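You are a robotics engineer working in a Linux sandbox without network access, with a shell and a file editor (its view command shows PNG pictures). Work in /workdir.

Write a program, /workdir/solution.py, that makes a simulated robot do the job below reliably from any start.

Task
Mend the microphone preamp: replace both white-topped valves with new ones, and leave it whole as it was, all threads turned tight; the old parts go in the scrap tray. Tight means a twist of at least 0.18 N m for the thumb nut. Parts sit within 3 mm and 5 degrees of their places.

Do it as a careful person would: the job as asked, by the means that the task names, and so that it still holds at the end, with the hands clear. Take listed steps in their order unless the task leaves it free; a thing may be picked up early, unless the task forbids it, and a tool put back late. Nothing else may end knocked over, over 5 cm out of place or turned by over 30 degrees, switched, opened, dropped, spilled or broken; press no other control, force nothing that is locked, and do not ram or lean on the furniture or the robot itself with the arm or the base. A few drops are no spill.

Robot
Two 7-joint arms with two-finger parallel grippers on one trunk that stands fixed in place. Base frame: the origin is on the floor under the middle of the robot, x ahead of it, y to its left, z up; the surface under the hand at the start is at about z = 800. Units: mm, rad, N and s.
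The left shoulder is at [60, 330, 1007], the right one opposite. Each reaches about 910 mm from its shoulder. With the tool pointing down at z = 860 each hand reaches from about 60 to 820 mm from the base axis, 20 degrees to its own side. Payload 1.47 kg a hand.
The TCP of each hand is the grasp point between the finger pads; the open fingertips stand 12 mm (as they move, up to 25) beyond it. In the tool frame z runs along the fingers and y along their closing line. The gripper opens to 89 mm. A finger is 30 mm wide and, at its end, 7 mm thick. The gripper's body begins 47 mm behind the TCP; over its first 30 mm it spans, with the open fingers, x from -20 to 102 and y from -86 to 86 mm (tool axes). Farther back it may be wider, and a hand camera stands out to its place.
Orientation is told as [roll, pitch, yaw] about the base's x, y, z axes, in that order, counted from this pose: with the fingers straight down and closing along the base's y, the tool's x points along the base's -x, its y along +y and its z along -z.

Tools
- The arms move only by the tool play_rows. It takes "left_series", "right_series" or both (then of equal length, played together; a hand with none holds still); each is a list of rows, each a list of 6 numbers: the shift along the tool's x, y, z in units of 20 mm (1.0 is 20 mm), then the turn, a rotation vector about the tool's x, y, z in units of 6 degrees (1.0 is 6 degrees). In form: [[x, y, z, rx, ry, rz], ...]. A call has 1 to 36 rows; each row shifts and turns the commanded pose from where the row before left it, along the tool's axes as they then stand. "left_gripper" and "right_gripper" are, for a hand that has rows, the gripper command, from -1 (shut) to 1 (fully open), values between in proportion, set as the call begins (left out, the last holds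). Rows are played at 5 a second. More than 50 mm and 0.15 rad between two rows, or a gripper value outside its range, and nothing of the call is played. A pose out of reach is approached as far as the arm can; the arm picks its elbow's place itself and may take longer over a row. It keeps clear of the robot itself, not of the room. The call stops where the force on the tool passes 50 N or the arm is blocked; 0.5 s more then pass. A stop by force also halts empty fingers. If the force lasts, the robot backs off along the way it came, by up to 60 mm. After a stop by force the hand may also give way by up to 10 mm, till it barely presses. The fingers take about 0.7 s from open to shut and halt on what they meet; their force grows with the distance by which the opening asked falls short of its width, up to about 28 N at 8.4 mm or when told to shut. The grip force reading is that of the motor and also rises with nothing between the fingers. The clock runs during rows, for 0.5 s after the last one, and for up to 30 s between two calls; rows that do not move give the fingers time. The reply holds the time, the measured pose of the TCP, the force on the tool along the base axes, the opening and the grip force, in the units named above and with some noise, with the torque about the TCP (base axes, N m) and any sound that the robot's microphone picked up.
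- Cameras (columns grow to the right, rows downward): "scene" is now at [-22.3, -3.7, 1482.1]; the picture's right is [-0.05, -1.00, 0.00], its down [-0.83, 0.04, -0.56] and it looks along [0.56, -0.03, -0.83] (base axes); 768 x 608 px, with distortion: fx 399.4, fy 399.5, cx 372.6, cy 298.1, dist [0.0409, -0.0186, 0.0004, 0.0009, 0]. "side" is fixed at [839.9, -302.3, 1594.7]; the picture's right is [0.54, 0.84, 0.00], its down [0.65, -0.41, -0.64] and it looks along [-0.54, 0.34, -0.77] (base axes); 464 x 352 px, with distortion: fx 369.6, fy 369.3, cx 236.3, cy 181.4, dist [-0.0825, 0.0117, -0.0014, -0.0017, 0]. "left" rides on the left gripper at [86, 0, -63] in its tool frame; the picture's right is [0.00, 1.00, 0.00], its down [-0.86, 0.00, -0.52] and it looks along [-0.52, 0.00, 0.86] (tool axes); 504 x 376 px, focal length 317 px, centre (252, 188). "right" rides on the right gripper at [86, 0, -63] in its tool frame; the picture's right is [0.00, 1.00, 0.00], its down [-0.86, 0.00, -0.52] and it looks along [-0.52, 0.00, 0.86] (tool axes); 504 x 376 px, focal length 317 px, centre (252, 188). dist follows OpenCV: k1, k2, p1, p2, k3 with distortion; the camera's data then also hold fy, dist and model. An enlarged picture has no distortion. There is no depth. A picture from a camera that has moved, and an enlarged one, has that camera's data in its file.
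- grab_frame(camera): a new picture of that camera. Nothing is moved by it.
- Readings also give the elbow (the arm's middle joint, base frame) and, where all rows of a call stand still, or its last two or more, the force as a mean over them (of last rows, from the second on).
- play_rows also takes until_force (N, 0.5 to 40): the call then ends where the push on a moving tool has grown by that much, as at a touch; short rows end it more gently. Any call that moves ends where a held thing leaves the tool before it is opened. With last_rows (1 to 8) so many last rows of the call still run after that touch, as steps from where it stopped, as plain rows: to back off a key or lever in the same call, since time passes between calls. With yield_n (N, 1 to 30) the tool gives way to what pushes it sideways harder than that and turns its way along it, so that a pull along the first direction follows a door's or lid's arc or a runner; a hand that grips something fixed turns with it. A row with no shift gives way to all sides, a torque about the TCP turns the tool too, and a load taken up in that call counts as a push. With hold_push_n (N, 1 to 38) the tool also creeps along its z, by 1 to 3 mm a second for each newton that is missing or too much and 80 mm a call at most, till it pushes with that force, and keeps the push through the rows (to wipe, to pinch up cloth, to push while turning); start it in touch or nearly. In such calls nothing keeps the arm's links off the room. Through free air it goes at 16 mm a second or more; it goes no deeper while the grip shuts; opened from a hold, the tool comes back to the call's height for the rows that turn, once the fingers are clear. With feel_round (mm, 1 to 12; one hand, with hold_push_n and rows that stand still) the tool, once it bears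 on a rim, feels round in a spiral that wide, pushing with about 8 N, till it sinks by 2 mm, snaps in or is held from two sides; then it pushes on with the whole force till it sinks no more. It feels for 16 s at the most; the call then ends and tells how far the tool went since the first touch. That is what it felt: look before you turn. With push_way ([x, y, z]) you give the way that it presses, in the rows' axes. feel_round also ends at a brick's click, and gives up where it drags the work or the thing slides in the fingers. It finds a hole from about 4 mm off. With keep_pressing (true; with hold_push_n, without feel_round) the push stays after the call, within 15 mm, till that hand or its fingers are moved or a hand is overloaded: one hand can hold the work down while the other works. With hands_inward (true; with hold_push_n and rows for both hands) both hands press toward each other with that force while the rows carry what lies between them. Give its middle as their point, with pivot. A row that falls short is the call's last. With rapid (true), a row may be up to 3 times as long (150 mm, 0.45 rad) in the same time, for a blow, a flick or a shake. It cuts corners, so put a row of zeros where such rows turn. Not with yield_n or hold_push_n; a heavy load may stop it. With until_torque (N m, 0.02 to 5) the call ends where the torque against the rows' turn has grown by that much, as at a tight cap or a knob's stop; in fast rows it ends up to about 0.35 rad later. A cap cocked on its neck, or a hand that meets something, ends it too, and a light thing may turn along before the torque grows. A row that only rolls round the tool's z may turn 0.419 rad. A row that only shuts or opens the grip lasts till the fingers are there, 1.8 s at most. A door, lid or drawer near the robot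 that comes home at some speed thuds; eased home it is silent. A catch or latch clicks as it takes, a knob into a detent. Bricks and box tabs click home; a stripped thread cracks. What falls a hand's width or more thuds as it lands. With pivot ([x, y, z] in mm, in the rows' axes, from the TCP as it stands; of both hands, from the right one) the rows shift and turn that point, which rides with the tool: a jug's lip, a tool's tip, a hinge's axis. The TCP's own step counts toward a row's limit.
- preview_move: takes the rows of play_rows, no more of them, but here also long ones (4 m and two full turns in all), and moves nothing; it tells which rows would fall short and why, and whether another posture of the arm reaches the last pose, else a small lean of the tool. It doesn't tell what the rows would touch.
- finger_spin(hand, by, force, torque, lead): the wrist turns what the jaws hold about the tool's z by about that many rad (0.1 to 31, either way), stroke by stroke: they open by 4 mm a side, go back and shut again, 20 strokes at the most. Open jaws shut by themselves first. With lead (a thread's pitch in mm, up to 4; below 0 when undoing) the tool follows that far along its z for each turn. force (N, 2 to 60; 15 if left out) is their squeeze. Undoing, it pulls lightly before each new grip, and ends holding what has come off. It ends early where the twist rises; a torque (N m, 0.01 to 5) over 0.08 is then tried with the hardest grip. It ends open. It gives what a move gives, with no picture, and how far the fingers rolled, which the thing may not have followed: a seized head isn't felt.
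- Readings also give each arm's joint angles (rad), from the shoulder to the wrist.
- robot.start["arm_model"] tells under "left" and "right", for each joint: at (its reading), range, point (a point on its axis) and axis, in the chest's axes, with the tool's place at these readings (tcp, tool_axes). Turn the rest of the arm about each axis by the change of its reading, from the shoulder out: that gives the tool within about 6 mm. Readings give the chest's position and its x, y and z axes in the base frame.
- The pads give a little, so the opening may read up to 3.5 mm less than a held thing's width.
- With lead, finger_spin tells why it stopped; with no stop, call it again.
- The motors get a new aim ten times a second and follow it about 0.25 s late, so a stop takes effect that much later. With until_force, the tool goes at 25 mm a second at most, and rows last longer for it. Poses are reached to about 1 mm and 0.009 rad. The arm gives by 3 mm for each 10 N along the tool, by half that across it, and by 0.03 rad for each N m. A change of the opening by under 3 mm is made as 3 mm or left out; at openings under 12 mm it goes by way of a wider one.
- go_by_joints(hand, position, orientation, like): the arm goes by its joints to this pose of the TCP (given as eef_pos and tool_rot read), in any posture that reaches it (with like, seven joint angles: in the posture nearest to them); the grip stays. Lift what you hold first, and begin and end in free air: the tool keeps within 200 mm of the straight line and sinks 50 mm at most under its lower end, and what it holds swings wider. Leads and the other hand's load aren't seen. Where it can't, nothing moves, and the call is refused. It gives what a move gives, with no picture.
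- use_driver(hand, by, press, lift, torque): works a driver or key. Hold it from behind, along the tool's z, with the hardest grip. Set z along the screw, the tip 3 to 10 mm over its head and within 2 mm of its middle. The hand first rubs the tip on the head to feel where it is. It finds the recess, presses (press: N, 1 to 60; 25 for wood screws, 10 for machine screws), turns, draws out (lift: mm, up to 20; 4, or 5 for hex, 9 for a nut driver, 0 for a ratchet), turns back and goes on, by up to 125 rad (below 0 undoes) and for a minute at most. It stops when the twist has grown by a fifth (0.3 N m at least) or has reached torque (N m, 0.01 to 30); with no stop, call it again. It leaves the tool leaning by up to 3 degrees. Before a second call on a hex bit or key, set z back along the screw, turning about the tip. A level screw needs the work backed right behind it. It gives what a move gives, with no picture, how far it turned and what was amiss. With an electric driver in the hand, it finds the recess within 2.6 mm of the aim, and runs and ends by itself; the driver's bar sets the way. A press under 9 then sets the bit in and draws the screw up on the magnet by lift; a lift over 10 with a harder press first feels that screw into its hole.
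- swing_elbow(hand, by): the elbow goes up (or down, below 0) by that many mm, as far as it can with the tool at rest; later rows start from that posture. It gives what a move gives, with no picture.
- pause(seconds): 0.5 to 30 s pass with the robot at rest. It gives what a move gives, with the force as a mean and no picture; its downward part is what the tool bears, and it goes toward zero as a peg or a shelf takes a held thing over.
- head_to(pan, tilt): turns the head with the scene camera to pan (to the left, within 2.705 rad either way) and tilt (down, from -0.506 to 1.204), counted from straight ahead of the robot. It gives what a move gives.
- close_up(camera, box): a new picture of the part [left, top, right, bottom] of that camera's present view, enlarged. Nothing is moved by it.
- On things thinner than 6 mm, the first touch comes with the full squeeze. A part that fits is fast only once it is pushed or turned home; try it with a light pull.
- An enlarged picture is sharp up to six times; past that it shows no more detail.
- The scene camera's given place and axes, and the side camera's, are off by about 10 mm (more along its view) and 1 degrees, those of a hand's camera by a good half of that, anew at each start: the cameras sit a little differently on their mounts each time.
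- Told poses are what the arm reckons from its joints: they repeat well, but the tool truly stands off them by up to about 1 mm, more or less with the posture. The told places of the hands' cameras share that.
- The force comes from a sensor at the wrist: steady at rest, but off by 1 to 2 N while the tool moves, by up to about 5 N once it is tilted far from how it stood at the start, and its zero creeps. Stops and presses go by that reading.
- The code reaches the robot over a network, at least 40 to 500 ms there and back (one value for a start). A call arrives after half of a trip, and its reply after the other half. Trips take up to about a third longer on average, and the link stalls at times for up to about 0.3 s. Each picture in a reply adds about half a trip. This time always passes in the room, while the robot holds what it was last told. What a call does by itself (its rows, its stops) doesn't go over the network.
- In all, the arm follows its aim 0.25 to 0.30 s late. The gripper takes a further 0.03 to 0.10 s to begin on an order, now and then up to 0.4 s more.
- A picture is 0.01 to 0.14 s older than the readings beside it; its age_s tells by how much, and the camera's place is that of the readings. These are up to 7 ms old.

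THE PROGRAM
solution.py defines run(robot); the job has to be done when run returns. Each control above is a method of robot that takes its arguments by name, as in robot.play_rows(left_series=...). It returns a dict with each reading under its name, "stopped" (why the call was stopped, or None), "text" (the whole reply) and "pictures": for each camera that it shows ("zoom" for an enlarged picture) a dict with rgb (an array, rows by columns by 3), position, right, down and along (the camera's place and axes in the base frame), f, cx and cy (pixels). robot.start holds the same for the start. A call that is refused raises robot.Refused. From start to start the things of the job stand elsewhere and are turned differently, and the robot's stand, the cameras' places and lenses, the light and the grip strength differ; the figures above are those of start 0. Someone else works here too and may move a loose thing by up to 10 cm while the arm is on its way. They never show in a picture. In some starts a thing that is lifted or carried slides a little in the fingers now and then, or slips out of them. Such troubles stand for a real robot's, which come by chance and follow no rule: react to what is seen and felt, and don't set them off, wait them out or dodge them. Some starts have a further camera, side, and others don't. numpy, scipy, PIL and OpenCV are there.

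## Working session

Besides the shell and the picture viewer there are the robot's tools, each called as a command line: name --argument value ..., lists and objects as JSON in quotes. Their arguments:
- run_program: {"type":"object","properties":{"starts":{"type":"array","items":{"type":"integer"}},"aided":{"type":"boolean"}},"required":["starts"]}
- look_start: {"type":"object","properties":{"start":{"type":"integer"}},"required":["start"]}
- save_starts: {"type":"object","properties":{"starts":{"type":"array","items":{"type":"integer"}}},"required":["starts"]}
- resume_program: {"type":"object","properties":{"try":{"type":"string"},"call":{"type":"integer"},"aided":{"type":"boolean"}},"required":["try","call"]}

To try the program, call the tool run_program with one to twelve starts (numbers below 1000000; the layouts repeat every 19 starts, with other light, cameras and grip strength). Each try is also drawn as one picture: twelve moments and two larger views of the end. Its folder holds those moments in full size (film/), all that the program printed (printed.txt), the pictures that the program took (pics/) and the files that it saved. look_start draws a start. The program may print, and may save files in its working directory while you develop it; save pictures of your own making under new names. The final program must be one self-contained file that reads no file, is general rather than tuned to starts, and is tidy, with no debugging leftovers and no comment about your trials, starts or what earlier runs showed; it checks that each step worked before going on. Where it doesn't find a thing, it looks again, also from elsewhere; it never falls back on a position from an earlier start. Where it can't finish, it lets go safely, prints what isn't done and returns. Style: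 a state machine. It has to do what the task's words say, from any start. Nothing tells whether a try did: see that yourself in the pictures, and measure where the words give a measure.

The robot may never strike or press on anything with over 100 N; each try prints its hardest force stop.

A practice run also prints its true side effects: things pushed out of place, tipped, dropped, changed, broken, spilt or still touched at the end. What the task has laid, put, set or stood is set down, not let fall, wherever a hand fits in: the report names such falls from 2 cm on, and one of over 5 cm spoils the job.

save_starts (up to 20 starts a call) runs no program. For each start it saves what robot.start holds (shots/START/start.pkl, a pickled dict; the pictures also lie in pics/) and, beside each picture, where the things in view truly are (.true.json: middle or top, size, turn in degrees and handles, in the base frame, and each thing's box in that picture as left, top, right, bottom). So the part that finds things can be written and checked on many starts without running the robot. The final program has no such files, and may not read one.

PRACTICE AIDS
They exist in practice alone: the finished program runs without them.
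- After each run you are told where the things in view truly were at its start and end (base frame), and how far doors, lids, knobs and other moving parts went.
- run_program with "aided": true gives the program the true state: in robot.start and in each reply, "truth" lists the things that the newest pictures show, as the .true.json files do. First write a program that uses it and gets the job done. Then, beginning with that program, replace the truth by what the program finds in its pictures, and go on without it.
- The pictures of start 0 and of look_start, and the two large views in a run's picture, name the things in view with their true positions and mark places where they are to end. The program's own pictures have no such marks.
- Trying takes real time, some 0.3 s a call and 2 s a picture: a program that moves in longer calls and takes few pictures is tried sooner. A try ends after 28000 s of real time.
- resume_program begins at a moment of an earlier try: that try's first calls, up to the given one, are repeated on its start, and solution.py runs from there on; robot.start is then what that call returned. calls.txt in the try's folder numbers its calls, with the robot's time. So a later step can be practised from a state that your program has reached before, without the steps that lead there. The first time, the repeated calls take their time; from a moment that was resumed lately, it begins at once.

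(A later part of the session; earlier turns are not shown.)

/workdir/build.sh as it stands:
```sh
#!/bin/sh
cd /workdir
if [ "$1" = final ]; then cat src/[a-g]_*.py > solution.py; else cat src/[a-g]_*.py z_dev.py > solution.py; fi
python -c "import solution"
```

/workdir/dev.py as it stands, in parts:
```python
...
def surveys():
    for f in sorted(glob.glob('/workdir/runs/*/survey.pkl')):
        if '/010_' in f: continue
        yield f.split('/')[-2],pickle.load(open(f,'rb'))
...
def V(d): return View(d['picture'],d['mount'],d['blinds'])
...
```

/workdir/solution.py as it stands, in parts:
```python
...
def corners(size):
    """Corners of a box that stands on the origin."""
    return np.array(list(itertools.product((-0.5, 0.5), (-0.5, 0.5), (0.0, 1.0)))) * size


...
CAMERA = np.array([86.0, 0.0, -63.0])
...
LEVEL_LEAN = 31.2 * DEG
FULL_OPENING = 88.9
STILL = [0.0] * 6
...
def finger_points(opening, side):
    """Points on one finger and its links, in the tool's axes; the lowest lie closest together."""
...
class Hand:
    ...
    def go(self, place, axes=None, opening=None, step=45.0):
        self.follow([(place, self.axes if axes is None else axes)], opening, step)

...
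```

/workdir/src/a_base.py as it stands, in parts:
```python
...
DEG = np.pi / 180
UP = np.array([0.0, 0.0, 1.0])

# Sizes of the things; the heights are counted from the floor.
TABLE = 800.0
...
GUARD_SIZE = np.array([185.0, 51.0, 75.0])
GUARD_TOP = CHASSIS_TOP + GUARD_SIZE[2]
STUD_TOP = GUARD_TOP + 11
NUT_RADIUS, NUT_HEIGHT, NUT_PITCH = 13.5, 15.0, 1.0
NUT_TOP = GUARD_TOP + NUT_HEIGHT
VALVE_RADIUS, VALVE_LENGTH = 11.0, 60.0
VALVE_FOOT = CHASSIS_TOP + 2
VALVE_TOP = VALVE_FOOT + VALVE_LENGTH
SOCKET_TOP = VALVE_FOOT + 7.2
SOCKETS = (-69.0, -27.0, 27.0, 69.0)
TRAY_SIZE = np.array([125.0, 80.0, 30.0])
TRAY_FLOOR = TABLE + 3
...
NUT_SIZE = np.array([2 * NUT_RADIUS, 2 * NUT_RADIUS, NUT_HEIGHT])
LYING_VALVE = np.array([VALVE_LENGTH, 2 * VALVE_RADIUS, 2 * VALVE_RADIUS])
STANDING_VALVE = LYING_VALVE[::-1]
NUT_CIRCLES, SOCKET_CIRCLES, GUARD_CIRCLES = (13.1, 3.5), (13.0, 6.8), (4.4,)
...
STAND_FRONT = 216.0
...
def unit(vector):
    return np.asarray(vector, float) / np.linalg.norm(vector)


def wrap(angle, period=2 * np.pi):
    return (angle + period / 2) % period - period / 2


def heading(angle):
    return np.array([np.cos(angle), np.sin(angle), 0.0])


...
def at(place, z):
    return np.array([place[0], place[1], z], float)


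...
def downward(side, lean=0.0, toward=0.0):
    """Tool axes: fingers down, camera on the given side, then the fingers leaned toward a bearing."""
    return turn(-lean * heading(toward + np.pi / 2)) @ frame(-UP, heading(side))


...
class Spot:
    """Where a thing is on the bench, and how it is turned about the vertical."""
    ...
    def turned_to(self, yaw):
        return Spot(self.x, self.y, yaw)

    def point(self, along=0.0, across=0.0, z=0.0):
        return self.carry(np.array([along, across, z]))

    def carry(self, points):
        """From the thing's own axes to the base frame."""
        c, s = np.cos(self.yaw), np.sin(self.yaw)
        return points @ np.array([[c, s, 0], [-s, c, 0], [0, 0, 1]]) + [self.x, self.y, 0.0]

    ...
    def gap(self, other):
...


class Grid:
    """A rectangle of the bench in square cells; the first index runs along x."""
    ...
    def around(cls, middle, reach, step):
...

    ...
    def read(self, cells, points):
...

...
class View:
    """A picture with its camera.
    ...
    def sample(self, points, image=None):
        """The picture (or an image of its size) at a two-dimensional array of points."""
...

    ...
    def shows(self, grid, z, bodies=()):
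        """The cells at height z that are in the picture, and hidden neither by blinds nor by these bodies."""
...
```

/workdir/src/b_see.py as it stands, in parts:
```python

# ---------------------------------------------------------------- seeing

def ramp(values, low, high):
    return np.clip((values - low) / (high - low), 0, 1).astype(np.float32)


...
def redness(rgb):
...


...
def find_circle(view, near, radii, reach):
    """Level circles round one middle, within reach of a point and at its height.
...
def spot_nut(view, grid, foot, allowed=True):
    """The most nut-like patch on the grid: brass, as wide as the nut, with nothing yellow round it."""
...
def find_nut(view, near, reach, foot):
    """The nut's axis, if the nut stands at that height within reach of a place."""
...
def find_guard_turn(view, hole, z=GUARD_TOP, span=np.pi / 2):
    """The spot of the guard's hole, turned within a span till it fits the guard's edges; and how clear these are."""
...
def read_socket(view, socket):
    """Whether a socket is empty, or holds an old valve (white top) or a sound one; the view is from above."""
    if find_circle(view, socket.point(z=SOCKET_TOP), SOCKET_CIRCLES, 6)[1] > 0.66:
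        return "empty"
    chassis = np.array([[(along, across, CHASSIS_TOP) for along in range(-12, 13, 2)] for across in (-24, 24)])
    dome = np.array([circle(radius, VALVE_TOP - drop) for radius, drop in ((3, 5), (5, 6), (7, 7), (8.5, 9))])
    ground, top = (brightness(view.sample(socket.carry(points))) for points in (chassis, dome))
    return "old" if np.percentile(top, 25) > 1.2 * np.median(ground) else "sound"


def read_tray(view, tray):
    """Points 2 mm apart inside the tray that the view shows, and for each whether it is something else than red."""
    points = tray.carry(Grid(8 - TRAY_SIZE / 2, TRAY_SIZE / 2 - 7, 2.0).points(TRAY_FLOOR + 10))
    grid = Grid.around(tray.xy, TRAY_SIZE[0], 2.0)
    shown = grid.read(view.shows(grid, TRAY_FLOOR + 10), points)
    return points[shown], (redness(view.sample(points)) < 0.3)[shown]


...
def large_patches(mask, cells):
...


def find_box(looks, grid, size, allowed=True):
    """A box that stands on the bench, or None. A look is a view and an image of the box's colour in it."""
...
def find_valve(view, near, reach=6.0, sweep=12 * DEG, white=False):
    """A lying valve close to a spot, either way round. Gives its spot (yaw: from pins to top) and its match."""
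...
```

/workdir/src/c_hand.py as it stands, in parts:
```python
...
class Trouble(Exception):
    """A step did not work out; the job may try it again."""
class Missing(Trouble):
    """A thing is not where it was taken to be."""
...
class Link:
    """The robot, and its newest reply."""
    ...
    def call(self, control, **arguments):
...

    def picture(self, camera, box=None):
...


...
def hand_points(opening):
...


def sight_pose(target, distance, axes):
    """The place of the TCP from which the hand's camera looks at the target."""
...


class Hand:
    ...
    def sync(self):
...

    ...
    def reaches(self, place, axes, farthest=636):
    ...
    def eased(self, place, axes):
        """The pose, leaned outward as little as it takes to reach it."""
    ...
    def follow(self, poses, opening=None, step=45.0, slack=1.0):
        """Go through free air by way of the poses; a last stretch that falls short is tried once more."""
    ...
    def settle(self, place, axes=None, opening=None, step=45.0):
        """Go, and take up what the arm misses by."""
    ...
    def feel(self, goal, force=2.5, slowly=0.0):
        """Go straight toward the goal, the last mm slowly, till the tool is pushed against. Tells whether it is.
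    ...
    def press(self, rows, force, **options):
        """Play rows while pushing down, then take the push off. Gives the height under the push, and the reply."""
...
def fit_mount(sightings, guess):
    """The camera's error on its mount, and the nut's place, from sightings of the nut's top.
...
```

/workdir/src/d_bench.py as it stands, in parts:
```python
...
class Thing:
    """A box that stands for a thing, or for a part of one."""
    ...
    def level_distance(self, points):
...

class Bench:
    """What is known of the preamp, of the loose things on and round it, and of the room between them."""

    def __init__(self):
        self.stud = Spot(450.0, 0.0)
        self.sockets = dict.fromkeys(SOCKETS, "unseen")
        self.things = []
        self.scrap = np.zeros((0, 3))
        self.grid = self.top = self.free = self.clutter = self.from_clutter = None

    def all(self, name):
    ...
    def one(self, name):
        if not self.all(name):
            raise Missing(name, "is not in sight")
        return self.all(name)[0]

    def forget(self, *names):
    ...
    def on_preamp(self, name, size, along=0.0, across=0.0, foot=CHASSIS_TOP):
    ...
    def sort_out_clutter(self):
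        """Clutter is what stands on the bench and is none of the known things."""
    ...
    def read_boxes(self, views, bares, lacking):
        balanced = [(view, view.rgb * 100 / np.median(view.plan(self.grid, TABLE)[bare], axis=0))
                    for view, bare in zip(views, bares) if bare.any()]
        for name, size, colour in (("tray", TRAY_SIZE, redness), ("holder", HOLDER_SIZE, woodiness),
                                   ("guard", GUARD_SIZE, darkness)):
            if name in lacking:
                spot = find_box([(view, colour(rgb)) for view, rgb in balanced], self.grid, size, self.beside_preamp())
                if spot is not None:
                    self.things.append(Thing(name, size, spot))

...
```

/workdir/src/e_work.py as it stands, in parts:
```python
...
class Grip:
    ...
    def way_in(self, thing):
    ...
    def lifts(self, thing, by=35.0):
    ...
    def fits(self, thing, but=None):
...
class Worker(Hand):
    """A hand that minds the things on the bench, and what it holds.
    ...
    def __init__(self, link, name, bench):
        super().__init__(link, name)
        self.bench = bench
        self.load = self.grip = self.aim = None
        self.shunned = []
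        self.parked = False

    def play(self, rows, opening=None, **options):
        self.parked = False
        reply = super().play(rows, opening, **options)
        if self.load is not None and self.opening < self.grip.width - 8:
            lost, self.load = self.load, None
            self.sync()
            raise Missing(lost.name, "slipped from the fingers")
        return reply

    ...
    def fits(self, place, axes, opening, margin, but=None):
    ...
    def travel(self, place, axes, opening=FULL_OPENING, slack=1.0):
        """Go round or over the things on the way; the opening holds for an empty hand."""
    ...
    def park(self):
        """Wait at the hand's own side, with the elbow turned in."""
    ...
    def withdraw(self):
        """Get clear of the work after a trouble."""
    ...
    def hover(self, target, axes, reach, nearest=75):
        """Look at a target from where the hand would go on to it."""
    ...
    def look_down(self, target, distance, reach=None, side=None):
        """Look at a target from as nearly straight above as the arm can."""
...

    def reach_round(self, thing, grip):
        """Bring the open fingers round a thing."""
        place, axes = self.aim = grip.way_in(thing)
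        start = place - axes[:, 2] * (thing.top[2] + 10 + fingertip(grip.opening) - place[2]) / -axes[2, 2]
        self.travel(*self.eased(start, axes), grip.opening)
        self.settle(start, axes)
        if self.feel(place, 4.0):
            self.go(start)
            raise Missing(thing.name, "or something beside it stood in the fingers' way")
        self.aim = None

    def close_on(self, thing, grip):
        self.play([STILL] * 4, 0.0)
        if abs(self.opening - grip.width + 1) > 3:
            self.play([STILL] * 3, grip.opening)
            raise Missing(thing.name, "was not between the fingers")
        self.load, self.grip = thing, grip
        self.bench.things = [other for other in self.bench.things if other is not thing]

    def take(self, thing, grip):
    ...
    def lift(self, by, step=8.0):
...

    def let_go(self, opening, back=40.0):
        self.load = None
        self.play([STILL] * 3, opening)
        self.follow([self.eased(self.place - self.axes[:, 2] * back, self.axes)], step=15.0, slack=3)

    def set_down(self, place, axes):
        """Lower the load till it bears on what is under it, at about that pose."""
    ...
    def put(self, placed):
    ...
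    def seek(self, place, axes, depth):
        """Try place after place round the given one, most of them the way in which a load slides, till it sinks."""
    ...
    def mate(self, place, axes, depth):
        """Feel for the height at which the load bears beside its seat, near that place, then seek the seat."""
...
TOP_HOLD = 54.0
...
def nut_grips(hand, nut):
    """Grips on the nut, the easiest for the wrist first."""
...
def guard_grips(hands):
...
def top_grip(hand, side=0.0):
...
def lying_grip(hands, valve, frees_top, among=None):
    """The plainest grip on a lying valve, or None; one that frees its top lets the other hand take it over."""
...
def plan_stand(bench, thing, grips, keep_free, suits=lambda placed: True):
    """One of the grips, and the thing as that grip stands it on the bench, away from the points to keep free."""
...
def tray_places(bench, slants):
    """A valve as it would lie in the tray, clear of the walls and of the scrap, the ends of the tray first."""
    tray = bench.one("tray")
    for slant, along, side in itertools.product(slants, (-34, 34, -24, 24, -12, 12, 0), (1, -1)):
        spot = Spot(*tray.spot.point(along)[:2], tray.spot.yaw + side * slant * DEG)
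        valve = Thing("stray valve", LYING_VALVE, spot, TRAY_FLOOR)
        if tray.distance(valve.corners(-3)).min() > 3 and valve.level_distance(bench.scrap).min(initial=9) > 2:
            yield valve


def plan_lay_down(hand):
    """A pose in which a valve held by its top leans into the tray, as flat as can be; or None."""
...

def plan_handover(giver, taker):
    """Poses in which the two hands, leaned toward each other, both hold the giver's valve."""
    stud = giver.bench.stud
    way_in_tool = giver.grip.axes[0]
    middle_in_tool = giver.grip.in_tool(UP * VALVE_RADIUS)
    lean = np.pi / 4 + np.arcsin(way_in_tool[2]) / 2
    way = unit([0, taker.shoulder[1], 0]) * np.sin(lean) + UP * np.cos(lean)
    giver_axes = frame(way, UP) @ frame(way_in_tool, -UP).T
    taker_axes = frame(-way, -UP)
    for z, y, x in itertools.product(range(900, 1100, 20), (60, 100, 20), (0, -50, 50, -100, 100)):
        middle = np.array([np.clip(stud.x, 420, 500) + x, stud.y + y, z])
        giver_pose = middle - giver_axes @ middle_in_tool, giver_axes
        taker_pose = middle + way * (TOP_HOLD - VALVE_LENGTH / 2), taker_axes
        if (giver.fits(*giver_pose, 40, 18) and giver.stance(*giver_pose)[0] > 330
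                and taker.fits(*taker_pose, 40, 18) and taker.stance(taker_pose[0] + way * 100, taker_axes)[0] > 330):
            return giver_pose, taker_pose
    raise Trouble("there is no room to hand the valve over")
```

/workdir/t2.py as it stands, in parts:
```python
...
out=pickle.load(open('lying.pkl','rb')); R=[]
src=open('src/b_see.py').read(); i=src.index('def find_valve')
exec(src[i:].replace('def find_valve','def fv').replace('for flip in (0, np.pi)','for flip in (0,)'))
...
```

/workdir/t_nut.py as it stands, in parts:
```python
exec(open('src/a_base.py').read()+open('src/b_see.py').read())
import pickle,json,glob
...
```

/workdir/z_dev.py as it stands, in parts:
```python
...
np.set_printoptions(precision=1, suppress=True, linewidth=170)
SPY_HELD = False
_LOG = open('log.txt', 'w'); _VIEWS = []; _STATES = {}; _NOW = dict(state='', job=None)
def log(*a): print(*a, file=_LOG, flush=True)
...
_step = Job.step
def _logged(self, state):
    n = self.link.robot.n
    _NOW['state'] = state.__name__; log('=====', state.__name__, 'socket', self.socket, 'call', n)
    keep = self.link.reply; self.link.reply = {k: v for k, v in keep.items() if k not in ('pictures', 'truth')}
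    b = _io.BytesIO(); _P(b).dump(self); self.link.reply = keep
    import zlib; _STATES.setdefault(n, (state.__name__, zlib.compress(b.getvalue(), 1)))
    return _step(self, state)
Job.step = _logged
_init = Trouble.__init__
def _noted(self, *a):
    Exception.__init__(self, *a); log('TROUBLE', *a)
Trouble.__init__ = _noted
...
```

```bash
cd /workdir && cat > src/f_job.py <<'EOF'


# ---------------------------------------------------------------- the job

OLD_VALVES = 2
TIGHT = 0.27
MOST_STEPS, MOST_SETBACKS, MOST_SETBACKS_IN_A_STATE = 250, 20, 6


class Job:
    """The state machine. Each state is a method that does one step, checks it and names the next state."""

    def __init__(self, robot):
        self.link = Link(robot)
        self.bench = Bench()
        self.hands = self.left, self.right = [Worker(self.link, name, self.bench) for name in ("left", "right")]
        self.setbacks = Counter()
        self.trouble = None
        self.opened = False
        self.threaded = True
        self.refitted = set()
        self.scrapped = self.strays = 0

    def run(self):
        state = self.locate
        for count in itertools.count():
            state = self.step(self.give_up if count == MOST_STEPS else state)
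            if state is None:
                return

    def step(self, state):
        try:
            return state()
        except Exception as trouble:
            print(f"{state.__name__}: {trouble}")
            self.trouble = trouble
            self.setbacks[state.__name__] += 1
        if state == self.give_up:
            return None
        if sum(self.setbacks.values()) > MOST_SETBACKS or self.setbacks[state.__name__] > MOST_SETBACKS_IN_A_STATE:
            return self.give_up
        return self.recover

    # ---- what there is to do

    def other(self, hand):
        return self.right if hand is self.left else self.left

    def use(self, hand):
        self.other(hand).park()
        return hand

    def holder(self):
        return next((hand for hand in self.hands if hand.load is not None), None)

    def held(self):
        return Counter(hand.load.name for hand in self.hands if hand.load is not None)

    def sockets(self, *contents):
        return [along for along, content in self.bench.sockets.items() if content in contents]

    def valves_done(self):
        return len(self.sockets("sound")) == len(SOCKETS)

    def pulled(self):
        return 0 if self.sockets("unseen") else OLD_VALVES - len(self.sockets("old"))

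    def lacking(self):
        """The things that are needed, and whose places are not known."""
        valves = OLD_VALVES if self.sockets("unseen") else len(self.sockets("old", "empty"))
        wanted = Counter({"nut": 1, "guard": 1, "tray": 1, "stray valve": self.strays,
                          "valve": valves - self.held()["upright valve"]})
        return wanted - Counter(thing.name for thing in self.bench.things) - self.held()

    def decide(self):
        bench = self.bench
        if not self.opened and not bench.all("nut"):
            return self.locate
        if self.lacking():
            return self.survey
        if self.holder() is not None:
            return self.state_for_load(self.holder())
        if bench.all("stray valve"):
            return self.fetch_valve
        if self.valves_done():
            if "guard" not in self.refitted:
                return self.fetch_guard
            return self.finish if "nut" in self.refitted else self.fetch_nut
        if bench.one("nut").foot > TABLE:
            return self.fetch_nut
        if bench.one("guard").foot > TABLE:
            return self.fetch_guard
        states = {"unseen": self.inspect, "old": self.pull, "loose": self.reseat, "empty": self.fetch_valve,
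                  "new": self.inspect}
        return next(state for content, state in states.items() if self.sockets(content))

    def state_for_load(self, hand):
        """A load that may not sit true in the fingers is put down and taken afresh."""
        name, true = hand.load.name, hand.sits_true
        if name == "nut":
            return self.screw_on if true and "guard" in self.refitted else self.stow_nut
        if name == "guard":
            return self.fit_guard if true and self.valves_done() and self.takes_home(hand.grip) else self.stow_guard
        if name == "valve":
            return self.hand_over if true and hand.grip.frees_top and hand in self.givers() else self.lay_aside
        if name == "upright valve":
            return self.insert if true else self.regrip
        return self.scrap if true or name == "old valve" else self.lay_aside

    def recover(self):
        shunning = any(hand.aim is not None for hand in self.hands)
        for hand in self.hands:
            hand.shunned = hand.shunned + [hand.aim] * (hand.aim is not None) if shunning else []
            hand.aim = None
            hand.withdraw()
        if not isinstance(self.trouble, Missing):
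            return self.decide
        self.bench.forget(self.trouble.name)
        return self.inspect if self.opened else self.decide

    def give_up(self):
        for hand in self.hands:
            with suppress(Trouble):
                hand.withdraw()
        for hand in self.hands:
            if hand.load is not None:
                with suppress(Trouble):
                    self.use(hand).put(plan_stand(self.bench, hand.load, [hand.grip], NO_POINTS)[1])
        return self.rest

    def finish(self):
        """Check that the nut is on its stud."""
        stud = self.bench.stud
        if find_nut(self.use(self.left).look_down(stud.point(z=NUT_TOP), 200, 35), stud.xy, 8, GUARD_TOP) is None:
            self.refitted.discard("nut")
            raise Missing("nut", "is not on its stud")
        return self.rest

    def rest(self):
        for hand in sorted(self.hands, key=lambda hand: hand.parked):
            with suppress(Trouble):
                hand.park()
        tasks = {"the new valves are not both in their sockets": self.valves_done(),
                 "the old valves are not both in the scrap tray": self.scrapped >= OLD_VALVES,
                 "the guard is not back on": "guard" in self.refitted or not self.opened,
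                 "the thumb nut is not back on and tight": "nut" in self.refitted or not self.opened}
        undone = [task for task, done in tasks.items() if not done]
        print("Not done: " + "; ".join(undone) + "." if undone else "The preamp is mended.")

    # ---- finding the work

    def locate(self):
        """Find the preamp by its brass nut; on a later try, with the hands aside and the head turned."""
        tries = sum(self.setbacks.values())
        if tries:
            for hand in self.hands:
                hand.park()
            self.link.call("head_to", pan=0.2 * (tries % 3 - 1), tilt=0.9)
        for camera in ("scene", "side"):
            if camera in self.link.robot.start["pictures"]:
                nut = spot_nut(View(self.link.picture(camera)), Grid((STAND_FRONT, -450), (850, 450), 1.5), GUARD_TOP)
                if nut is not None:
                    self.bench.stud = nut
                    return self.calibrate
        raise Trouble("the preamp is not in sight")

    def calibrate(self):
        bench = self.bench
        by_right, by_left = (self.use(hand).calibrate() for hand in (self.right, self.left))
        self.right.bias = at(by_right.xy - by_left.xy, 0)
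        self.right.sync()
        bench.stud, _ = find_guard_turn(self.left.view(by_left.point(z=GUARD_TOP), 105), by_left.turned_to(0))
        bench.things = [self.guard_at_home(), bench.on_preamp("nut", NUT_SIZE, foot=GUARD_TOP)]
        return self.decide

    def survey(self):
        """Look the bench over, line by line, till nothing is lacking."""
        hand, bench, views = self.use(self.left), self.bench, []
        for aside in (40, -70, 150):
            views += [hand.look_down(np.array([x, bench.stud.y + aside, TABLE]), 350, side=-15 * DEG)
                      for x in range(300, 821, 130)]
            bench.forget("tray", "holder", "valve", "stray valve")
            self.confirm_valves(hand, bench.read(views, ["holder", *self.lacking()], self.strays > 0))
            bench.sort_out_clutter()
            if not self.lacking():
                return self.decide
        self.strays = len(bench.all("stray valve"))
        for name in self.lacking():
            raise Missing(name, "is not in sight")
        return self.decide

    def confirm_valves(self, hand, spots):
        """Look closely at the spots that may hold a valve, till enough are plain to see."""
        found = []
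        for spot in spots[:8]:
            missing = self.lacking() - Counter(valve.name for valve, match in found if match > 0.55)
            if "valve" in missing or "stray valve" in missing:
                view = hand.look_down(spot.point(z=TABLE + VALVE_RADIUS), 300, 50)
                names = ("valve", "stray valve") if self.pulled() > self.scrapped else ("valve",)
                found.append(max((lying_valve(view, spot, name) for name in names), key=lambda pair: pair[1]))
        for valve, match in sorted(found, key=lambda pair: -pair[1]):
            apart = all(valve.spot.gap(other.spot) > 15 for other in self.bench.things)
            if match > 0.4 and apart and valve.name in self.lacking():
                self.bench.things.append(valve)

    def inspect(self):
        """Look down on the preamp: for a lost guard or nut and, with the guard off, at what the sockets hold."""
        bench, lacking = self.bench, self.lacking()
        distance = 230 + 15 * (self.setbacks["inspect"] % 3)
        view = self.use(self.left).look_down(bench.stud.point(z=VALVE_TOP), distance, 105)
        if "guard" in lacking and find_guard_turn(view, bench.stud, span=10 * DEG)[1] > GUARD_SHOWS:
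            bench.things.append(self.guard_at_home())
        spot = find_nut(view, bench.stud.xy, 90, GUARD_TOP) if "nut" in lacking else None
        if spot is not None and self.guard_at_home().level_distance(spot.point()) == 0:
            perched = spot.gap(bench.stud) < 8 and not self.threaded
            bench.things.append(Thing("nut", NUT_SIZE, spot, STUD_TOP if perched else GUARD_TOP))
        if any(guard.foot == TABLE for guard in bench.all("guard")):
            self.note_sockets({along: read_socket(view, self.seated(along).spot) for along in SOCKETS})
        return self.check_tray if self.pulled() > self.scrapped and bench.all("tray") else self.decide

    def note_sockets(self, seen):
        sockets = self.bench.sockets
        if self.sockets("unseen"):
            if Counter(seen.values()) != {"old": OLD_VALVES, "sound": len(SOCKETS) - OLD_VALVES}:
                raise Trouble("the white-topped valves cannot be told from the others")
            sockets.update(seen)
        for along in self.sockets("old", "empty", "loose", "new"):
            if seen[along] == "empty":
                sockets[along] = "empty"
            elif sockets[along] == "new":
                sockets[along] = "sound"
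            elif sockets[along] == "empty" and self.holder() is None:
                sockets[along] = "old" if self.pulled() > self.scrapped else "loose"

    def look_in_tray(self, hand):
        """Find the tray anew, past the hand's load, and note the scrap in it. Tells how many valves that is."""
        tray = self.bench.one("tray")
        view = hand.look_down(tray.top - 70 * heading(hand.outward(tray.top)), 300)
        spot = find_box([(view, redness(view.rgb))], Grid.around(tray.top, 110, 2.0), TRAY_SIZE)
        if spot is None:
            raise Missing("tray")
        tray.spot = spot
        self.bench.scrap, count = read_tray(view, spot)
        return count

    def check_tray(self):
        self.scrapped = min(self.look_in_tray(self.use(self.left)), self.pulled())
        self.strays = self.pulled() - self.scrapped - self.held()["old valve"]
        return self.decide

    def workroom(self):
        """Points that things put aside should keep away from: the tray, and the valves with the hands at them."""
        points = [NO_POINTS] + [tray.points() for tray in self.bench.all("tray")]
        for valve in self.bench.all("valve"):
            points.append(valve.points())
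            with suppress(Trouble):
                _, grip = self.plan_pick([valve], self.hands)
                place, axes = grip.way_in(valve)
                points.append(hand_points(grip.opening) @ axes.T + place)
        return np.vstack(points)

    # ---- the nut

    def nut_grip(self, nut, hands):
        for grip in (grip for hand in hands for grip in nut_grips(hand, nut)):
            if grip.lifts(nut, 22) and (nut.foot > TABLE or grip.fits(nut)):
                return grip
        raise Trouble("no hand gets at the nut")

    def fetch_nut(self):
        bench, nut = self.bench, self.bench.one("nut")
        grip = self.nut_grip(nut, self.hands)
        hand = self.use(grip.hand)
        spot = find_nut(hand.hover(nut.top, grip.pose(nut)[1], 35), nut.spot.xy, 20, nut.foot)
        if spot is None:
            raise Missing("nut")
        nut.spot = spot.turned_to(nut.spot.yaw)
        if not self.opened:
            bench.stud = spot.turned_to(bench.stud.yaw)
        hand.reach_round(nut, grip)
        self.opened = True
        if self.threaded and nut.foot > TABLE:
            hand.spin(-31, "come off")
        hand.close_on(nut, grip)
        hand.lift_off(20.0, 8.0)
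        self.threaded = False
        return self.decide

    def stow_nut(self):
        hand, guard, keep_free = self.use(self.holder()), self.bench.one("guard"), self.workroom()
        if not self.valves_done():
            keep_free = np.vstack([keep_free, self.plan_guard_stand(guard, self.home_grips())[1].points()])
        hand.put(plan_stand(self.bench, hand.load, [hand.grip], keep_free)[1])
        return self.decide

    def screw_on(self):
        hand = self.use(self.holder())
        nut = self.bench.on_preamp("nut", NUT_SIZE, foot=STUD_TOP)
        hand.grip = self.nut_grip(nut, [hand])
        hand.mate(*hand.grip.pose(nut), 2.0)
        hand.load, self.threaded = None, True
        self.bench.things.append(replace(nut, foot=GUARD_TOP))
        tight, turned = hand.spin(31, "torque asked for", torque=TIGHT)
        hand.let_go(hand.grip.opening)
        if not tight or turned < 25:
            raise Trouble("the nut did not run down its thread and turn tight")
        self.refitted.add("nut")
        return self.decide

    # ---- the guard

    def guard_at_home(self):
        return self.bench.on_preamp("guard", GUARD_SIZE)

    def takes_home(self, grip):
        return grip.lifts(self.guard_at_home(), 70)

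    def home_grips(self):
        return [grip for grip in guard_grips(self.hands) if self.takes_home(grip)]

    def plan_guard_stand(self, guard, grips):
        home_grips = self.home_grips()
        return plan_stand(self.bench, guard, grips, self.workroom(),
                          lambda placed: any(grip.lifts(placed) and grip.fits(placed, guard) for grip in home_grips))

    def guard_grip(self, guard):
        if guard.foot > TABLE:
            return self.plan_guard_stand(guard, self.home_grips())[0]
        for grip in self.home_grips() + guard_grips(self.hands):
            if grip.lifts(guard) and grip.fits(guard):
                return grip
        raise Trouble("no hand gets at the guard")

    def fetch_guard(self):
        guard = self.bench.one("guard")
        guard.spot = guard.spot.turned_to(wrap(guard.spot.yaw, 1.01 * np.pi) if abs(guard.spot.yaw) > 1.6 else guard.spot.yaw)
        grip = self.guard_grip(guard)
        hand = self.use(grip.hand)
        if guard.foot == TABLE:
            view = hand.hover(guard.top, grip.pose(guard)[1], 105, 110)
            hole, roundness = find_circle(hand.view(guard.top, 30), guard.top, GUARD_CIRCLES, 15)
            spot, strength = find_guard_turn(view, hole.turned_to(guard.spot.yaw), guard.top[2], 10 * DEG)
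            if roundness < 0.5 or strength < GUARD_SHOWS:
                raise Missing("guard")
            guard.spot = spot
        hand.take(guard, grip)
        hand.lift_off(30.0, 10.0)
        if guard.foot > TABLE:
            hand.lift(68.0, 20.0)
        return self.decide

    def stow_guard(self):
        hand = self.use(self.holder())
        hand.put(self.plan_guard_stand(hand.load, [hand.grip])[1])
        return self.decide

    def fit_guard(self):
        hand, bench, guard = self.use(self.holder()), self.bench, self.guard_at_home()
        home, axes = hand.grip.pose(guard)
        hand.travel(*hand.eased(home + UP * 98, axes))
        hand.go(home + UP * 70, axes)
        hand.feel(home + UP * 25, 4.0)
        hand.settle(home + UP * 25, axes)
        touched = hand.feel(home - UP * 6, slowly=24.0)
        if touched and hand.place[2] > home[2] + 4:
            hand.seek(hand.place, axes, 2.0)
            touched = hand.feel(at(hand.place, home[2] - 6), slowly=24.0)
        if not touched or hand.place[2] > home[2] + 4:
            raise Trouble("the guard does not go down over the stud")
        bench.things.append(guard)
        hand.let_go(hand.grip.opening, 45.0)
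        spot, strength = find_guard_turn(hand.hover(guard.top, axes, 105, 110), bench.stud, span=10 * DEG)
        if strength < GUARD_SHOWS or abs(spot.yaw - bench.stud.yaw) > 3 * DEG:
            raise Trouble("the guard does not sit straight")
        self.refitted.add("guard")
        return self.decide

    # ---- the valves

    def seated(self, along, name="upright valve"):
        return self.bench.on_preamp(name, STANDING_VALVE, along, foot=VALVE_FOOT)

    def hands_at(self, along):
        return [hand for hand in self.hands if top_grip(hand).lifts(self.seated(along), 22)]

    def givers(self):
        """The hands whose other hand reaches the next socket to fill."""
        takers = self.hands_at((self.sockets("empty") or SOCKETS[-1:])[0])
        return [hand for hand in self.hands if self.other(hand) in takers]

    def pull(self):
        along = self.sockets("old")[0]
        hand = next((hand for hand in self.hands_at(along) if plan_lay_down(hand) is not None), None)
        if hand is None:
            raise Trouble("no hand gets from the old valve to the tray")
        self.use(hand).take(self.seated(along, "old valve"), top_grip(hand))
        hand.go(hand.place + UP * 22, step=1.5)
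        self.bench.sockets[along] = "empty"
        return self.decide

    def scrap(self):
        hand = self.use(self.holder())
        self.look_in_tray(hand)
        pose = plan_lay_down(hand) if hand.load.name == "old valve" else plan_flat_in_tray(hand.grip)
        if pose is None:
            raise Trouble("the old valve cannot be laid in the tray")
        hand.set_down(*pose)
        hand.let_go(min(hand.grip.opening, hand.grip.width + 12), 50.0)
        return self.check_tray

    def plan_pick(self, valves, hands):
        """A valve and a grip on it; best one from which it can be handed over."""
        givers = [hand for hand in self.givers() if hand in hands and valves[0].name == "valve"]
        for (frees_top, able), valve in itertools.product(((True, givers), (False, hands)), valves):
            grip = lying_grip(able, valve, frees_top)
            if grip is not None:
                return valve, grip
        raise Trouble(f"no hand gets at the {valves[0].name}")

    def fetch_valve(self):
        valve, grip = self.plan_pick(self.bench.all("stray valve") or self.bench.all("valve"), self.hands)
        hand = self.use(grip.hand)
        view = hand.hover(valve.spot.point(z=TABLE + VALVE_RADIUS), grip.pose(valve)[1], 50)
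        seen, match = lying_valve(view, valve.spot, valve.name)
        if match < 0.4:
            raise Missing(valve.name)
        valve.spot = seen.spot
        hand.take(*self.plan_pick([valve], [hand]))
        hand.lift(25.0)
        return self.decide

    def lay_aside(self):
        """Lay the valve where a hand can take it by its pins' end."""
        hand, givers = self.use(self.holder()), self.givers()
        hand.put(plan_stand(self.bench, hand.load, [hand.grip], self.workroom(),
                            lambda placed: lying_grip(givers, placed, True, among=30) is not None)[1])
        return self.decide

    def hand_over(self):
        giver = self.holder()
        taker = self.other(self.use(giver))
        giver_pose, (place, axes) = plan_handover(giver, taker)
        giver.travel(*giver_pose)
        giver.settle(*giver_pose)
        giver.view()
        taker.travel(place - axes[:, 2] * 100, axes, 44.0)
        taker.settle(place - axes[:, 2] * 45, step=20.0)
        if taker.feel(place, 4.0):
            raise Trouble("the fingers met something on the way to the valve")
        taker.close_on(self.seated(SOCKETS[0]), top_grip(taker))
        giver.let_go(40.0, 70.0)
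        return self.decide

    def regrip(self):
        """Stand the valve on the bench, and grip it afresh with the hand turned crosswise."""
        hand = self.use(self.holder())
        valve, crosswise = hand.load, top_grip(hand, np.pi / 2)
        grip, placed = plan_stand(self.bench, valve, [hand.grip], self.workroom(),
                                  lambda placed: crosswise.lifts(placed) and crosswise.fits(placed))
        hand.set_down(*grip.pose(placed))
        hand.load = None
        hand.play([STILL] * 3, 44.0)
        hand.go(*crosswise.pose(placed))
        hand.close_on(valve, grip)
        hand.lift(25.0)
        return self.decide

    def insert(self):
        hand, along = self.use(self.holder()), self.sockets("empty")[0]
        home, axes = hand.grip.pose(self.seated(along))
        hand.travel(*hand.eased(self.bench.stud.point(along, 35, home[2] + 45), axes))
        rim = at(home, SOCKET_TOP)
        ring, roundness = find_circle(hand.view(rim, 30), rim, SOCKET_CIRCLES, 6)
        hand.mate(at(ring.xy if roundness > 0.5 else home, SOCKET_TOP + TOP_HOLD), axes, 0.8)
        return self.push_home(hand, along)

    def reseat(self):
        """Take a valve that has dropped into a socket out again, to put it in properly."""
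        along = self.sockets("loose")[0]
        hand = self.use(self.hands_at(along)[0])
        hand.take(self.seated(along), top_grip(hand))
        hand.go(hand.place + UP * 22, step=1.5)
        hand.sits_true, self.bench.sockets[along] = False, "empty"
        return self.decide

    def push_home(self, hand, along):
        for force in (18, 36):
            _, reply = hand.press([STILL] * 10, force, yield_n=1)
            if "snap" in reply["text"]:
                break
        else:
            if not hand.feel(hand.place + UP * 4, slowly=4.0):
                raise Trouble("the valve does not go home")
            hand.press([STILL] * 10, 36, yield_n=1)
        self.bench.sockets[along] = "new"
        hand.let_go(36.0, 45.0)
        return self.decide


def run(robot):
    Job(robot).run()
EOF
python - <<'EOF'
import re
def sub(f,a,b,n=1):
    s=open(f).read(); assert s.count(a)>=1,(f,a); open(f,'w').write(s.replace(a,b,n))
# base
sub('src/a_base.py','UP = np.array([0.0, 0.0, 1.0])\n','UP = np.array([0.0, 0.0, 1.0])\nNO_POINTS = np.zeros((0, 3))\n')
sub('src/d_bench.py','self.scrap = np.zeros((0, 3))','self.scrap = NO_POINTS')
sub('src/b_see.py','# ---------------------------------------------------------------- seeing\n','# ---------------------------------------------------------------- seeing\n\nGUARD_SHOWS = 0.8\n\n')
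sub('src/b_see.py','''    """Points 2 mm apart inside the tray that the view shows, and for each whether it is something else than red."""
    points = tray.carry(Grid(8 - TRAY_SIZE / 2, TRAY_SIZE / 2 - 7, 2.0).points(TRAY_FLOOR + 10))
    grid = Grid.around(tray.xy, TRAY_SIZE[0], 2.0)
    shown = grid.read(view.shows(grid, TRAY_FLOOR + 10), points)
    return points[shown], (redness(view.sample(points)) < 0.3)[shown]
''','''    """Points 2 mm apart on what lies in the red tray, and how many valves would cover as much."""
    points = tray.carry(Grid(8 - TRAY_SIZE / 2, TRAY_SIZE / 2 - 7, 2.0).points(TRAY_FLOOR + 10))
    grid = Grid.around(tray.xy, TRAY_SIZE[0], 2.0)
    covered = grid.read(view.shows(grid, TRAY_FLOOR + 10), points) & (redness(view.sample(points)) < 0.3)
    return points[large_patches(covered, 25)], int(np.ceil((4 * covered.sum() - 300) / 880))
''')
sub('src/d_bench.py','''class Bench:
''','''def lying_valve(view, near, name):
    """The new or stray valve that lies close to a spot, and how well it matches the picture."""
    spot, match = find_valve(view, near, 8.0, 20 * DEG, white=name == "stray valve")
    return Thing(name, LYING_VALVE, spot), match


class Bench:
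''')
sub('src/d_bench.py','self.things.append(Thing(name, size, spot))','self.things.append(Thing(name, size, spot.turned_to(wrap(spot.yaw, np.pi))))')
sub('src/f_job.py','''        guard.spot = guard.spot.turned_to(wrap(guard.spot.yaw, 1.01 * np.pi) if abs(guard.spot.yaw) > 1.6 else guard.spot.yaw)
''','')
# worker
sub('src/e_work.py','        self.parked = False\n\n    def play','        self.parked = self.sits_true = False\n\n    def play')
sub('src/e_work.py','''        self.sync()
        if self.load is None and not self.parked''','''        self.sync()
        self.sits_true = False
        if self.load is None and not self.parked''')
sub('src/e_work.py','self.load, self.grip = thing, grip\n','self.load, self.grip, self.sits_true = thing, grip, True\n')
sub('src/e_work.py','''    def let_go(self''','''    def lift_off(self, by, force):
        """Lift the load, unless it is held fast."""
        if self.feel(self.place + UP * by, force):
            stuck = self.load
            self.bench.things.append(stuck)
            self.let_go(self.grip.opening)
            raise Trouble(f"the {stuck.name} is stuck")

    def spin(self, by, until, **options):
        """Turn the nut till the robot gives that reason for a stop. Tells whether it did, and how far it turned."""
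        turned = 0.0
        for _ in range(6):
            reply = self.link.call("finger_spin", hand=self.name, by=by, lead=float(np.sign(by) * NUT_PITCH), force=20,
                                   **options)
            self.sync()
            turned += abs(reply["fingers rolled"])
            if until in (reply["stopped"] or ""):
                return True, turned
        return False, turned

    def let_go(self''')
sub('src/e_work.py','''    def reach_round(self''','''    def calibrate(self):
        """Look at the nut from several sides, to learn how the camera sits. Gives the nut's spot as this arm has it."""
        stud, sightings = self.bench.stud, []
        outward = self.outward(stud.xy)
        level = LEVEL_LEAN if self.name == "left" else 0.0
        self.mount, self.bias = np.zeros(6), np.zeros(3)
        self.sync()
        for twist, lean, farthest, aside in ((0, level, 250, 0), (-100, 0, 270, 110), (-100, 0, 158, 0), (0, 0, 158, 0),
                                             (100, 0, 158, 0), (100, 0, 270, -110), (0, level, 190, 0)):
            axes, top = downward(outward + twist * DEG, lean, outward), stud.point(z=NUT_TOP)
            places = [sight_pose(top, distance, axes) + axes[:, 1] * aside for distance in range(farthest, 140, -20)]
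            place = next((place for place in places if self.reaches(place, axes)), places[-1])
            self.follow([self.eased(place, axes)], FULL_OPENING, slack=4)
            view = self.view(top, 35 if sightings else 70)
            nut = find_nut(view, stud.xy, 35 if sightings else 60, GUARD_TOP)
            if nut is not None:
                sightings.append((view.picture, view.axes.T @ unit(nut.point(z=NUT_TOP) - view.origin),
                                  0.6 if lean else 0.4 if aside else 0.15))
                self.mount, stud, misses = fit_mount(sightings, nut)
        if len(sightings) < 5 or np.median(abs(misses)) > 2:
            raise Trouble(f"the {self.name} camera did not keep sight of the nut")
        self.bench.stud = stud
        return stud

    def reach_round(self''')
sub('src/e_work.py','''def plan_handover(''','''def plan_flat_in_tray(grip):
    """A pose in which a grip on a lying valve lays it in the tray; or None."""
    places = tray_places(grip.hand.bench, (90, 75, 105, 60, 120, 45, 135, 20, 160, 0, 180))
    return next((grip.pose(valve) for valve in places if grip.lifts(valve) and grip.fits(valve)), None)


def plan_handover(''')
# dev hooks
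sub('z_dev.py',"log('=====', state.__name__, 'socket', self.socket, 'call', n)","state.__name__ != 'decide' and log('=====', state.__name__, 'call', n, ''.join(c[0] for c in self.bench.sockets.values()))")
sub('z_dev.py',"    return _step(self, state)\n","""    def traced():
        try: return state()
        except Trouble as e: log('TROUBLE', e); raise
        except Exception: log('BUG', traceback.format_exc()); raise
    traced.__name__ = state.__name__
    return _step(self, state if state.__name__ == 'give_up' else traced)
""")
s=open('z_dev.py').read()
s=re.sub(r"_init = Trouble.__init__\n.*?Trouble.__init__ = _noted\n","",s,flags=re.S)
s=s.replace("    keep = self.link.reply;","    self.trouble, tr = None if state.__name__ != 'recover' else Trouble('x'), self.trouble\n    keep = self.link.reply;").replace("self.link.reply = keep\n","self.link.reply = keep; self.trouble = tr\n")
s=s.replace("_STATES.setdefault(n, (state.__name__, zlib.compress(b.getvalue(), 1)))","n in _STATES or _STATES.setdefault(n, (state.__name__, zlib.compress(b.getvalue(), 1)))")
open('z_dev.py','w').write(s)
EOF
./build.sh && cat > t8.py <<'EOF'
from dev import *
import glob
for r in sorted(glob.glob('runs/018*')):
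    vs=views(r[5:]); out=[]
    for k,d in enumerate(vs):
        st=Spot(*d['stud'])
        if d['state']=='inspect' or (d['state']=='calibrate' and vs[k+1]['state']!='calibrate' if k+1<len(vs) else False):
            if d['state']=='calibrate': st=Spot(*vs[k+1]['stud'])
            s,q=find_guard_turn(V(d),st,span=10*DEG); out.append((d['state'][:4],round(q,2),round((s.yaw-st.yaw)/DEG,1)))
        if d['state']=='fetch_guard' and vs[k-1]['state']!='fetch_guard':
            T=[t for t in d['truth'] if 'guard' in t['name']][0]
            h,rd=find_circle(V(vs[k+1]),d['target'],GUARD_CIRCLES,15)
            s,q=find_guard_turn(V(d),h.turned_to(T['yaw']*DEG),875,10*DEG); out.append(('fetch',round(rd,2),round(q,2),round(s.yaw/DEG-T['yaw'],1),s.xy-T['centre'][:2]))
        if d['state']=='lift_guard':
            s,q=find_guard_turn(V(d),st,span=10*DEG); out.append(('lift'+d['hand'][0],round(q,2),round((s.yaw-st.yaw)/DEG,1)))
    print(r[9:],out)
EOF
python t8.py
```

```text
start39 [('cali', 1.76, np.float64(0.0)), ('liftr', 1.74, np.float64(0.2)), ('insp', 0.47, np.float64(-10.0))]
start41 [('cali', 1.47, np.float64(0.0)), ('liftl', 1.53, np.float64(0.2)), ('insp', 0.52, np.float64(-10.0))]
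start43 [('cali', 1.59, np.float64(0.0)), ('liftl', 1.1, np.float64(-0.2)), ('insp', 0.56, np.float64(-10.0))]
start44 [('cali', 1.5, np.float64(0.0)), ('liftl', 1.43, np.float64(0.4)), ('insp', 0.53, np.float64(8.6))]
start45 [('cali', 1.42, np.float64(0.0)), ('liftr', 1.74, np.float64(0.2)), ('insp', 0.47, np.float64(-7.2)), ('fetch', 0.67, 1.91, np.float64(0.4), array([-1.18,  0.24]))]
start46 [('cali', 1.59, np.float64(0.0)), ('liftr', 1.18, np.float64(-0.2)), ('insp', 0.56, np.float64(-10.0))]
start48 [('cali', 1.63, np.float64(0.0)), ('liftr', 1.71, np.float64(-0.2)), ('insp', 0.48, np.float64(-10.0)), ('fetch', 0.84, 1.73, np.float64(-0.2), array([-0.24, -1.05]))]
start49 [('cali', 1.48, np.float64(0.0)), ('liftr', 0.87, np.float64(-2.2)), ('insp', 0.58, np.float64(-10.0))]
start50 [('cali', 1.54, np.float64(0.0)), ('liftr', 1.74, np.float64(0.0)), ('insp', 0.45, np.float64(-10.0))]
start51 [('cali', 1.83, np.float64(0.0)), ('liftr', 1.5, np.float64(0.0)), ('insp', 0.61, np.float64(-10.0)), ('fetch', 0.71, 1.66, np.float64(0.0), array([0.84, 1.  ]))]
```

```bash
cd /workdir && python - <<'EOF'
def sub(f,a,b,n=1):
    s=open(f).read(); assert s.count(a)>=1,(f,a); open(f,'w').write(s.replace(a,b,n))
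sub('src/f_job.py','''        spot, strength = find_guard_turn(hand.hover(guard.top, axes, 105, 110), bench.stud, span=10 * DEG)
''','''        view = self.use(self.left).look_down(guard.top, 220, 105)
        spot, strength = find_guard_turn(view, bench.stud, span=10 * DEG)
''')
sub('z_dev.py','SPY_HELD = False','SPY_HELD = True')
EOF
./build.sh; python -m pyflakes solution.py 2>&1 | head; cat > mkb.py <<'EOF'
from dev import *
def blinds(v):
    A=np.stack([-(v['down']*0.8557+v['along']*0.5175),v['right'],-0.5175*v['down']+0.8557*v['along']],1); p=v['position']-A@CAMERA
    return [(finger_points(89,sd)[:-9,None]+corners(np.full(3,8.))-4*UP).reshape(-1,3)@A.T+p for sd in(-1,1)]
class R: start=pickle.load(open('/workdir/shots/19/start.pkl','rb'))
def make(stud,S,near):
    j=Job(R()); b=j.bench; b.stud=stud; b.things=[j.guard_at_home(), b.on_preamp("nut", NUT_SIZE, foot=GUARD_TOP)]
    spots=b.read(S,['holder','tray'],False)
    for c in near:
        k=int(np.argmin([np.linalg.norm(s.xy-c[:2]) for s in spots])); b.things.append(Thing('valve',LYING_VALVE,spots[k]))
    b.sort_out_clutter(); return j
if __name__=='__main__':
  B={}
  for n,d in surveys():
    n=int(n.split('start')[1]); m,xy=d['cal']['left']; T=list(d['truth'].values())
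    W={k:View(p,m,blinds(p)) for k,p in d['views']}; S=[W[k] for k in W if k[0]=='s']
    stud=find_guard_turn(W['left6'],Spot(*xy))[0]
    B[n%19]=make(stud,S,[np.array(t['centre']) for t in T if 'topped valve' in t['name'] and t.get('tilt',0)>45]).bench
  for r in sorted(glob.glob('runs/018*')):
    n=int(r.split('start')[1]); vs=views(r[5:]); S=[d for d in vs if d['state']=='survey']
    T={tuple(t['centre']) for d in S for t in d['truth'] if 'topped valve' in t['name'] and t.get('tilt',0)>45}
    B[n%19]=make(Spot(*S[0]['stud']),[V(d) for d in S if d['target'] is None][:5],[np.array(t) for t in T]).bench
  for k in sorted(B): print(k,[t.name[0] for t in B[k].things],end='; ')
  pickle.dump(B,open('benches.pkl','wb'))
EOF
time python mkb.py
```

```text
python3.13: No module named pyflakes
0 ['g', 'n', 't', 'h', 'v', 'v']; 1 ['g', 'n', 't', 'h', 'v', 'v']; 2 ['g', 'n', 't', 'h', 'v', 'v']; 3 ['g', 'n', 't', 'h', 'v', 'v']; 4 ['g', 'n', 't', 'h', 'v', 'v']; 5 ['g', 'n', 't', 'h', 'v', 'v']; 6 ['g', 'n', 't', 'h', 'v', 'v']; 7 ['g', 'n', 't', 'h', 'v', 'v']; 8 ['g', 'n', 't', 'h', 'v', 'v']; 9 ['g', 'n', 't', 'h', 'v', 'v']; 10 ['g', 'n', 't', 'h', 'v', 'v']; 11 ['g', 'n', 't', 'h', 'v', 'v']; 12 ['g', 'n', 't', 'h', 'v', 'v']; 13 ['g', 'n', 't', 'h', 'v', 'v']; 14 ['g', 'n', 't', 'h', 'v', 'v']; 16 ['g', 'n', 't', 'h', 'v', 'v']; 17 ['g', 'n', 't', 'h', 'v', 'v']; 18 ['g', 'n', 't', 'h', 'v', 'v']; 
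real	3m0.416s
user	2m59.670s
sys	0m0.653s
```

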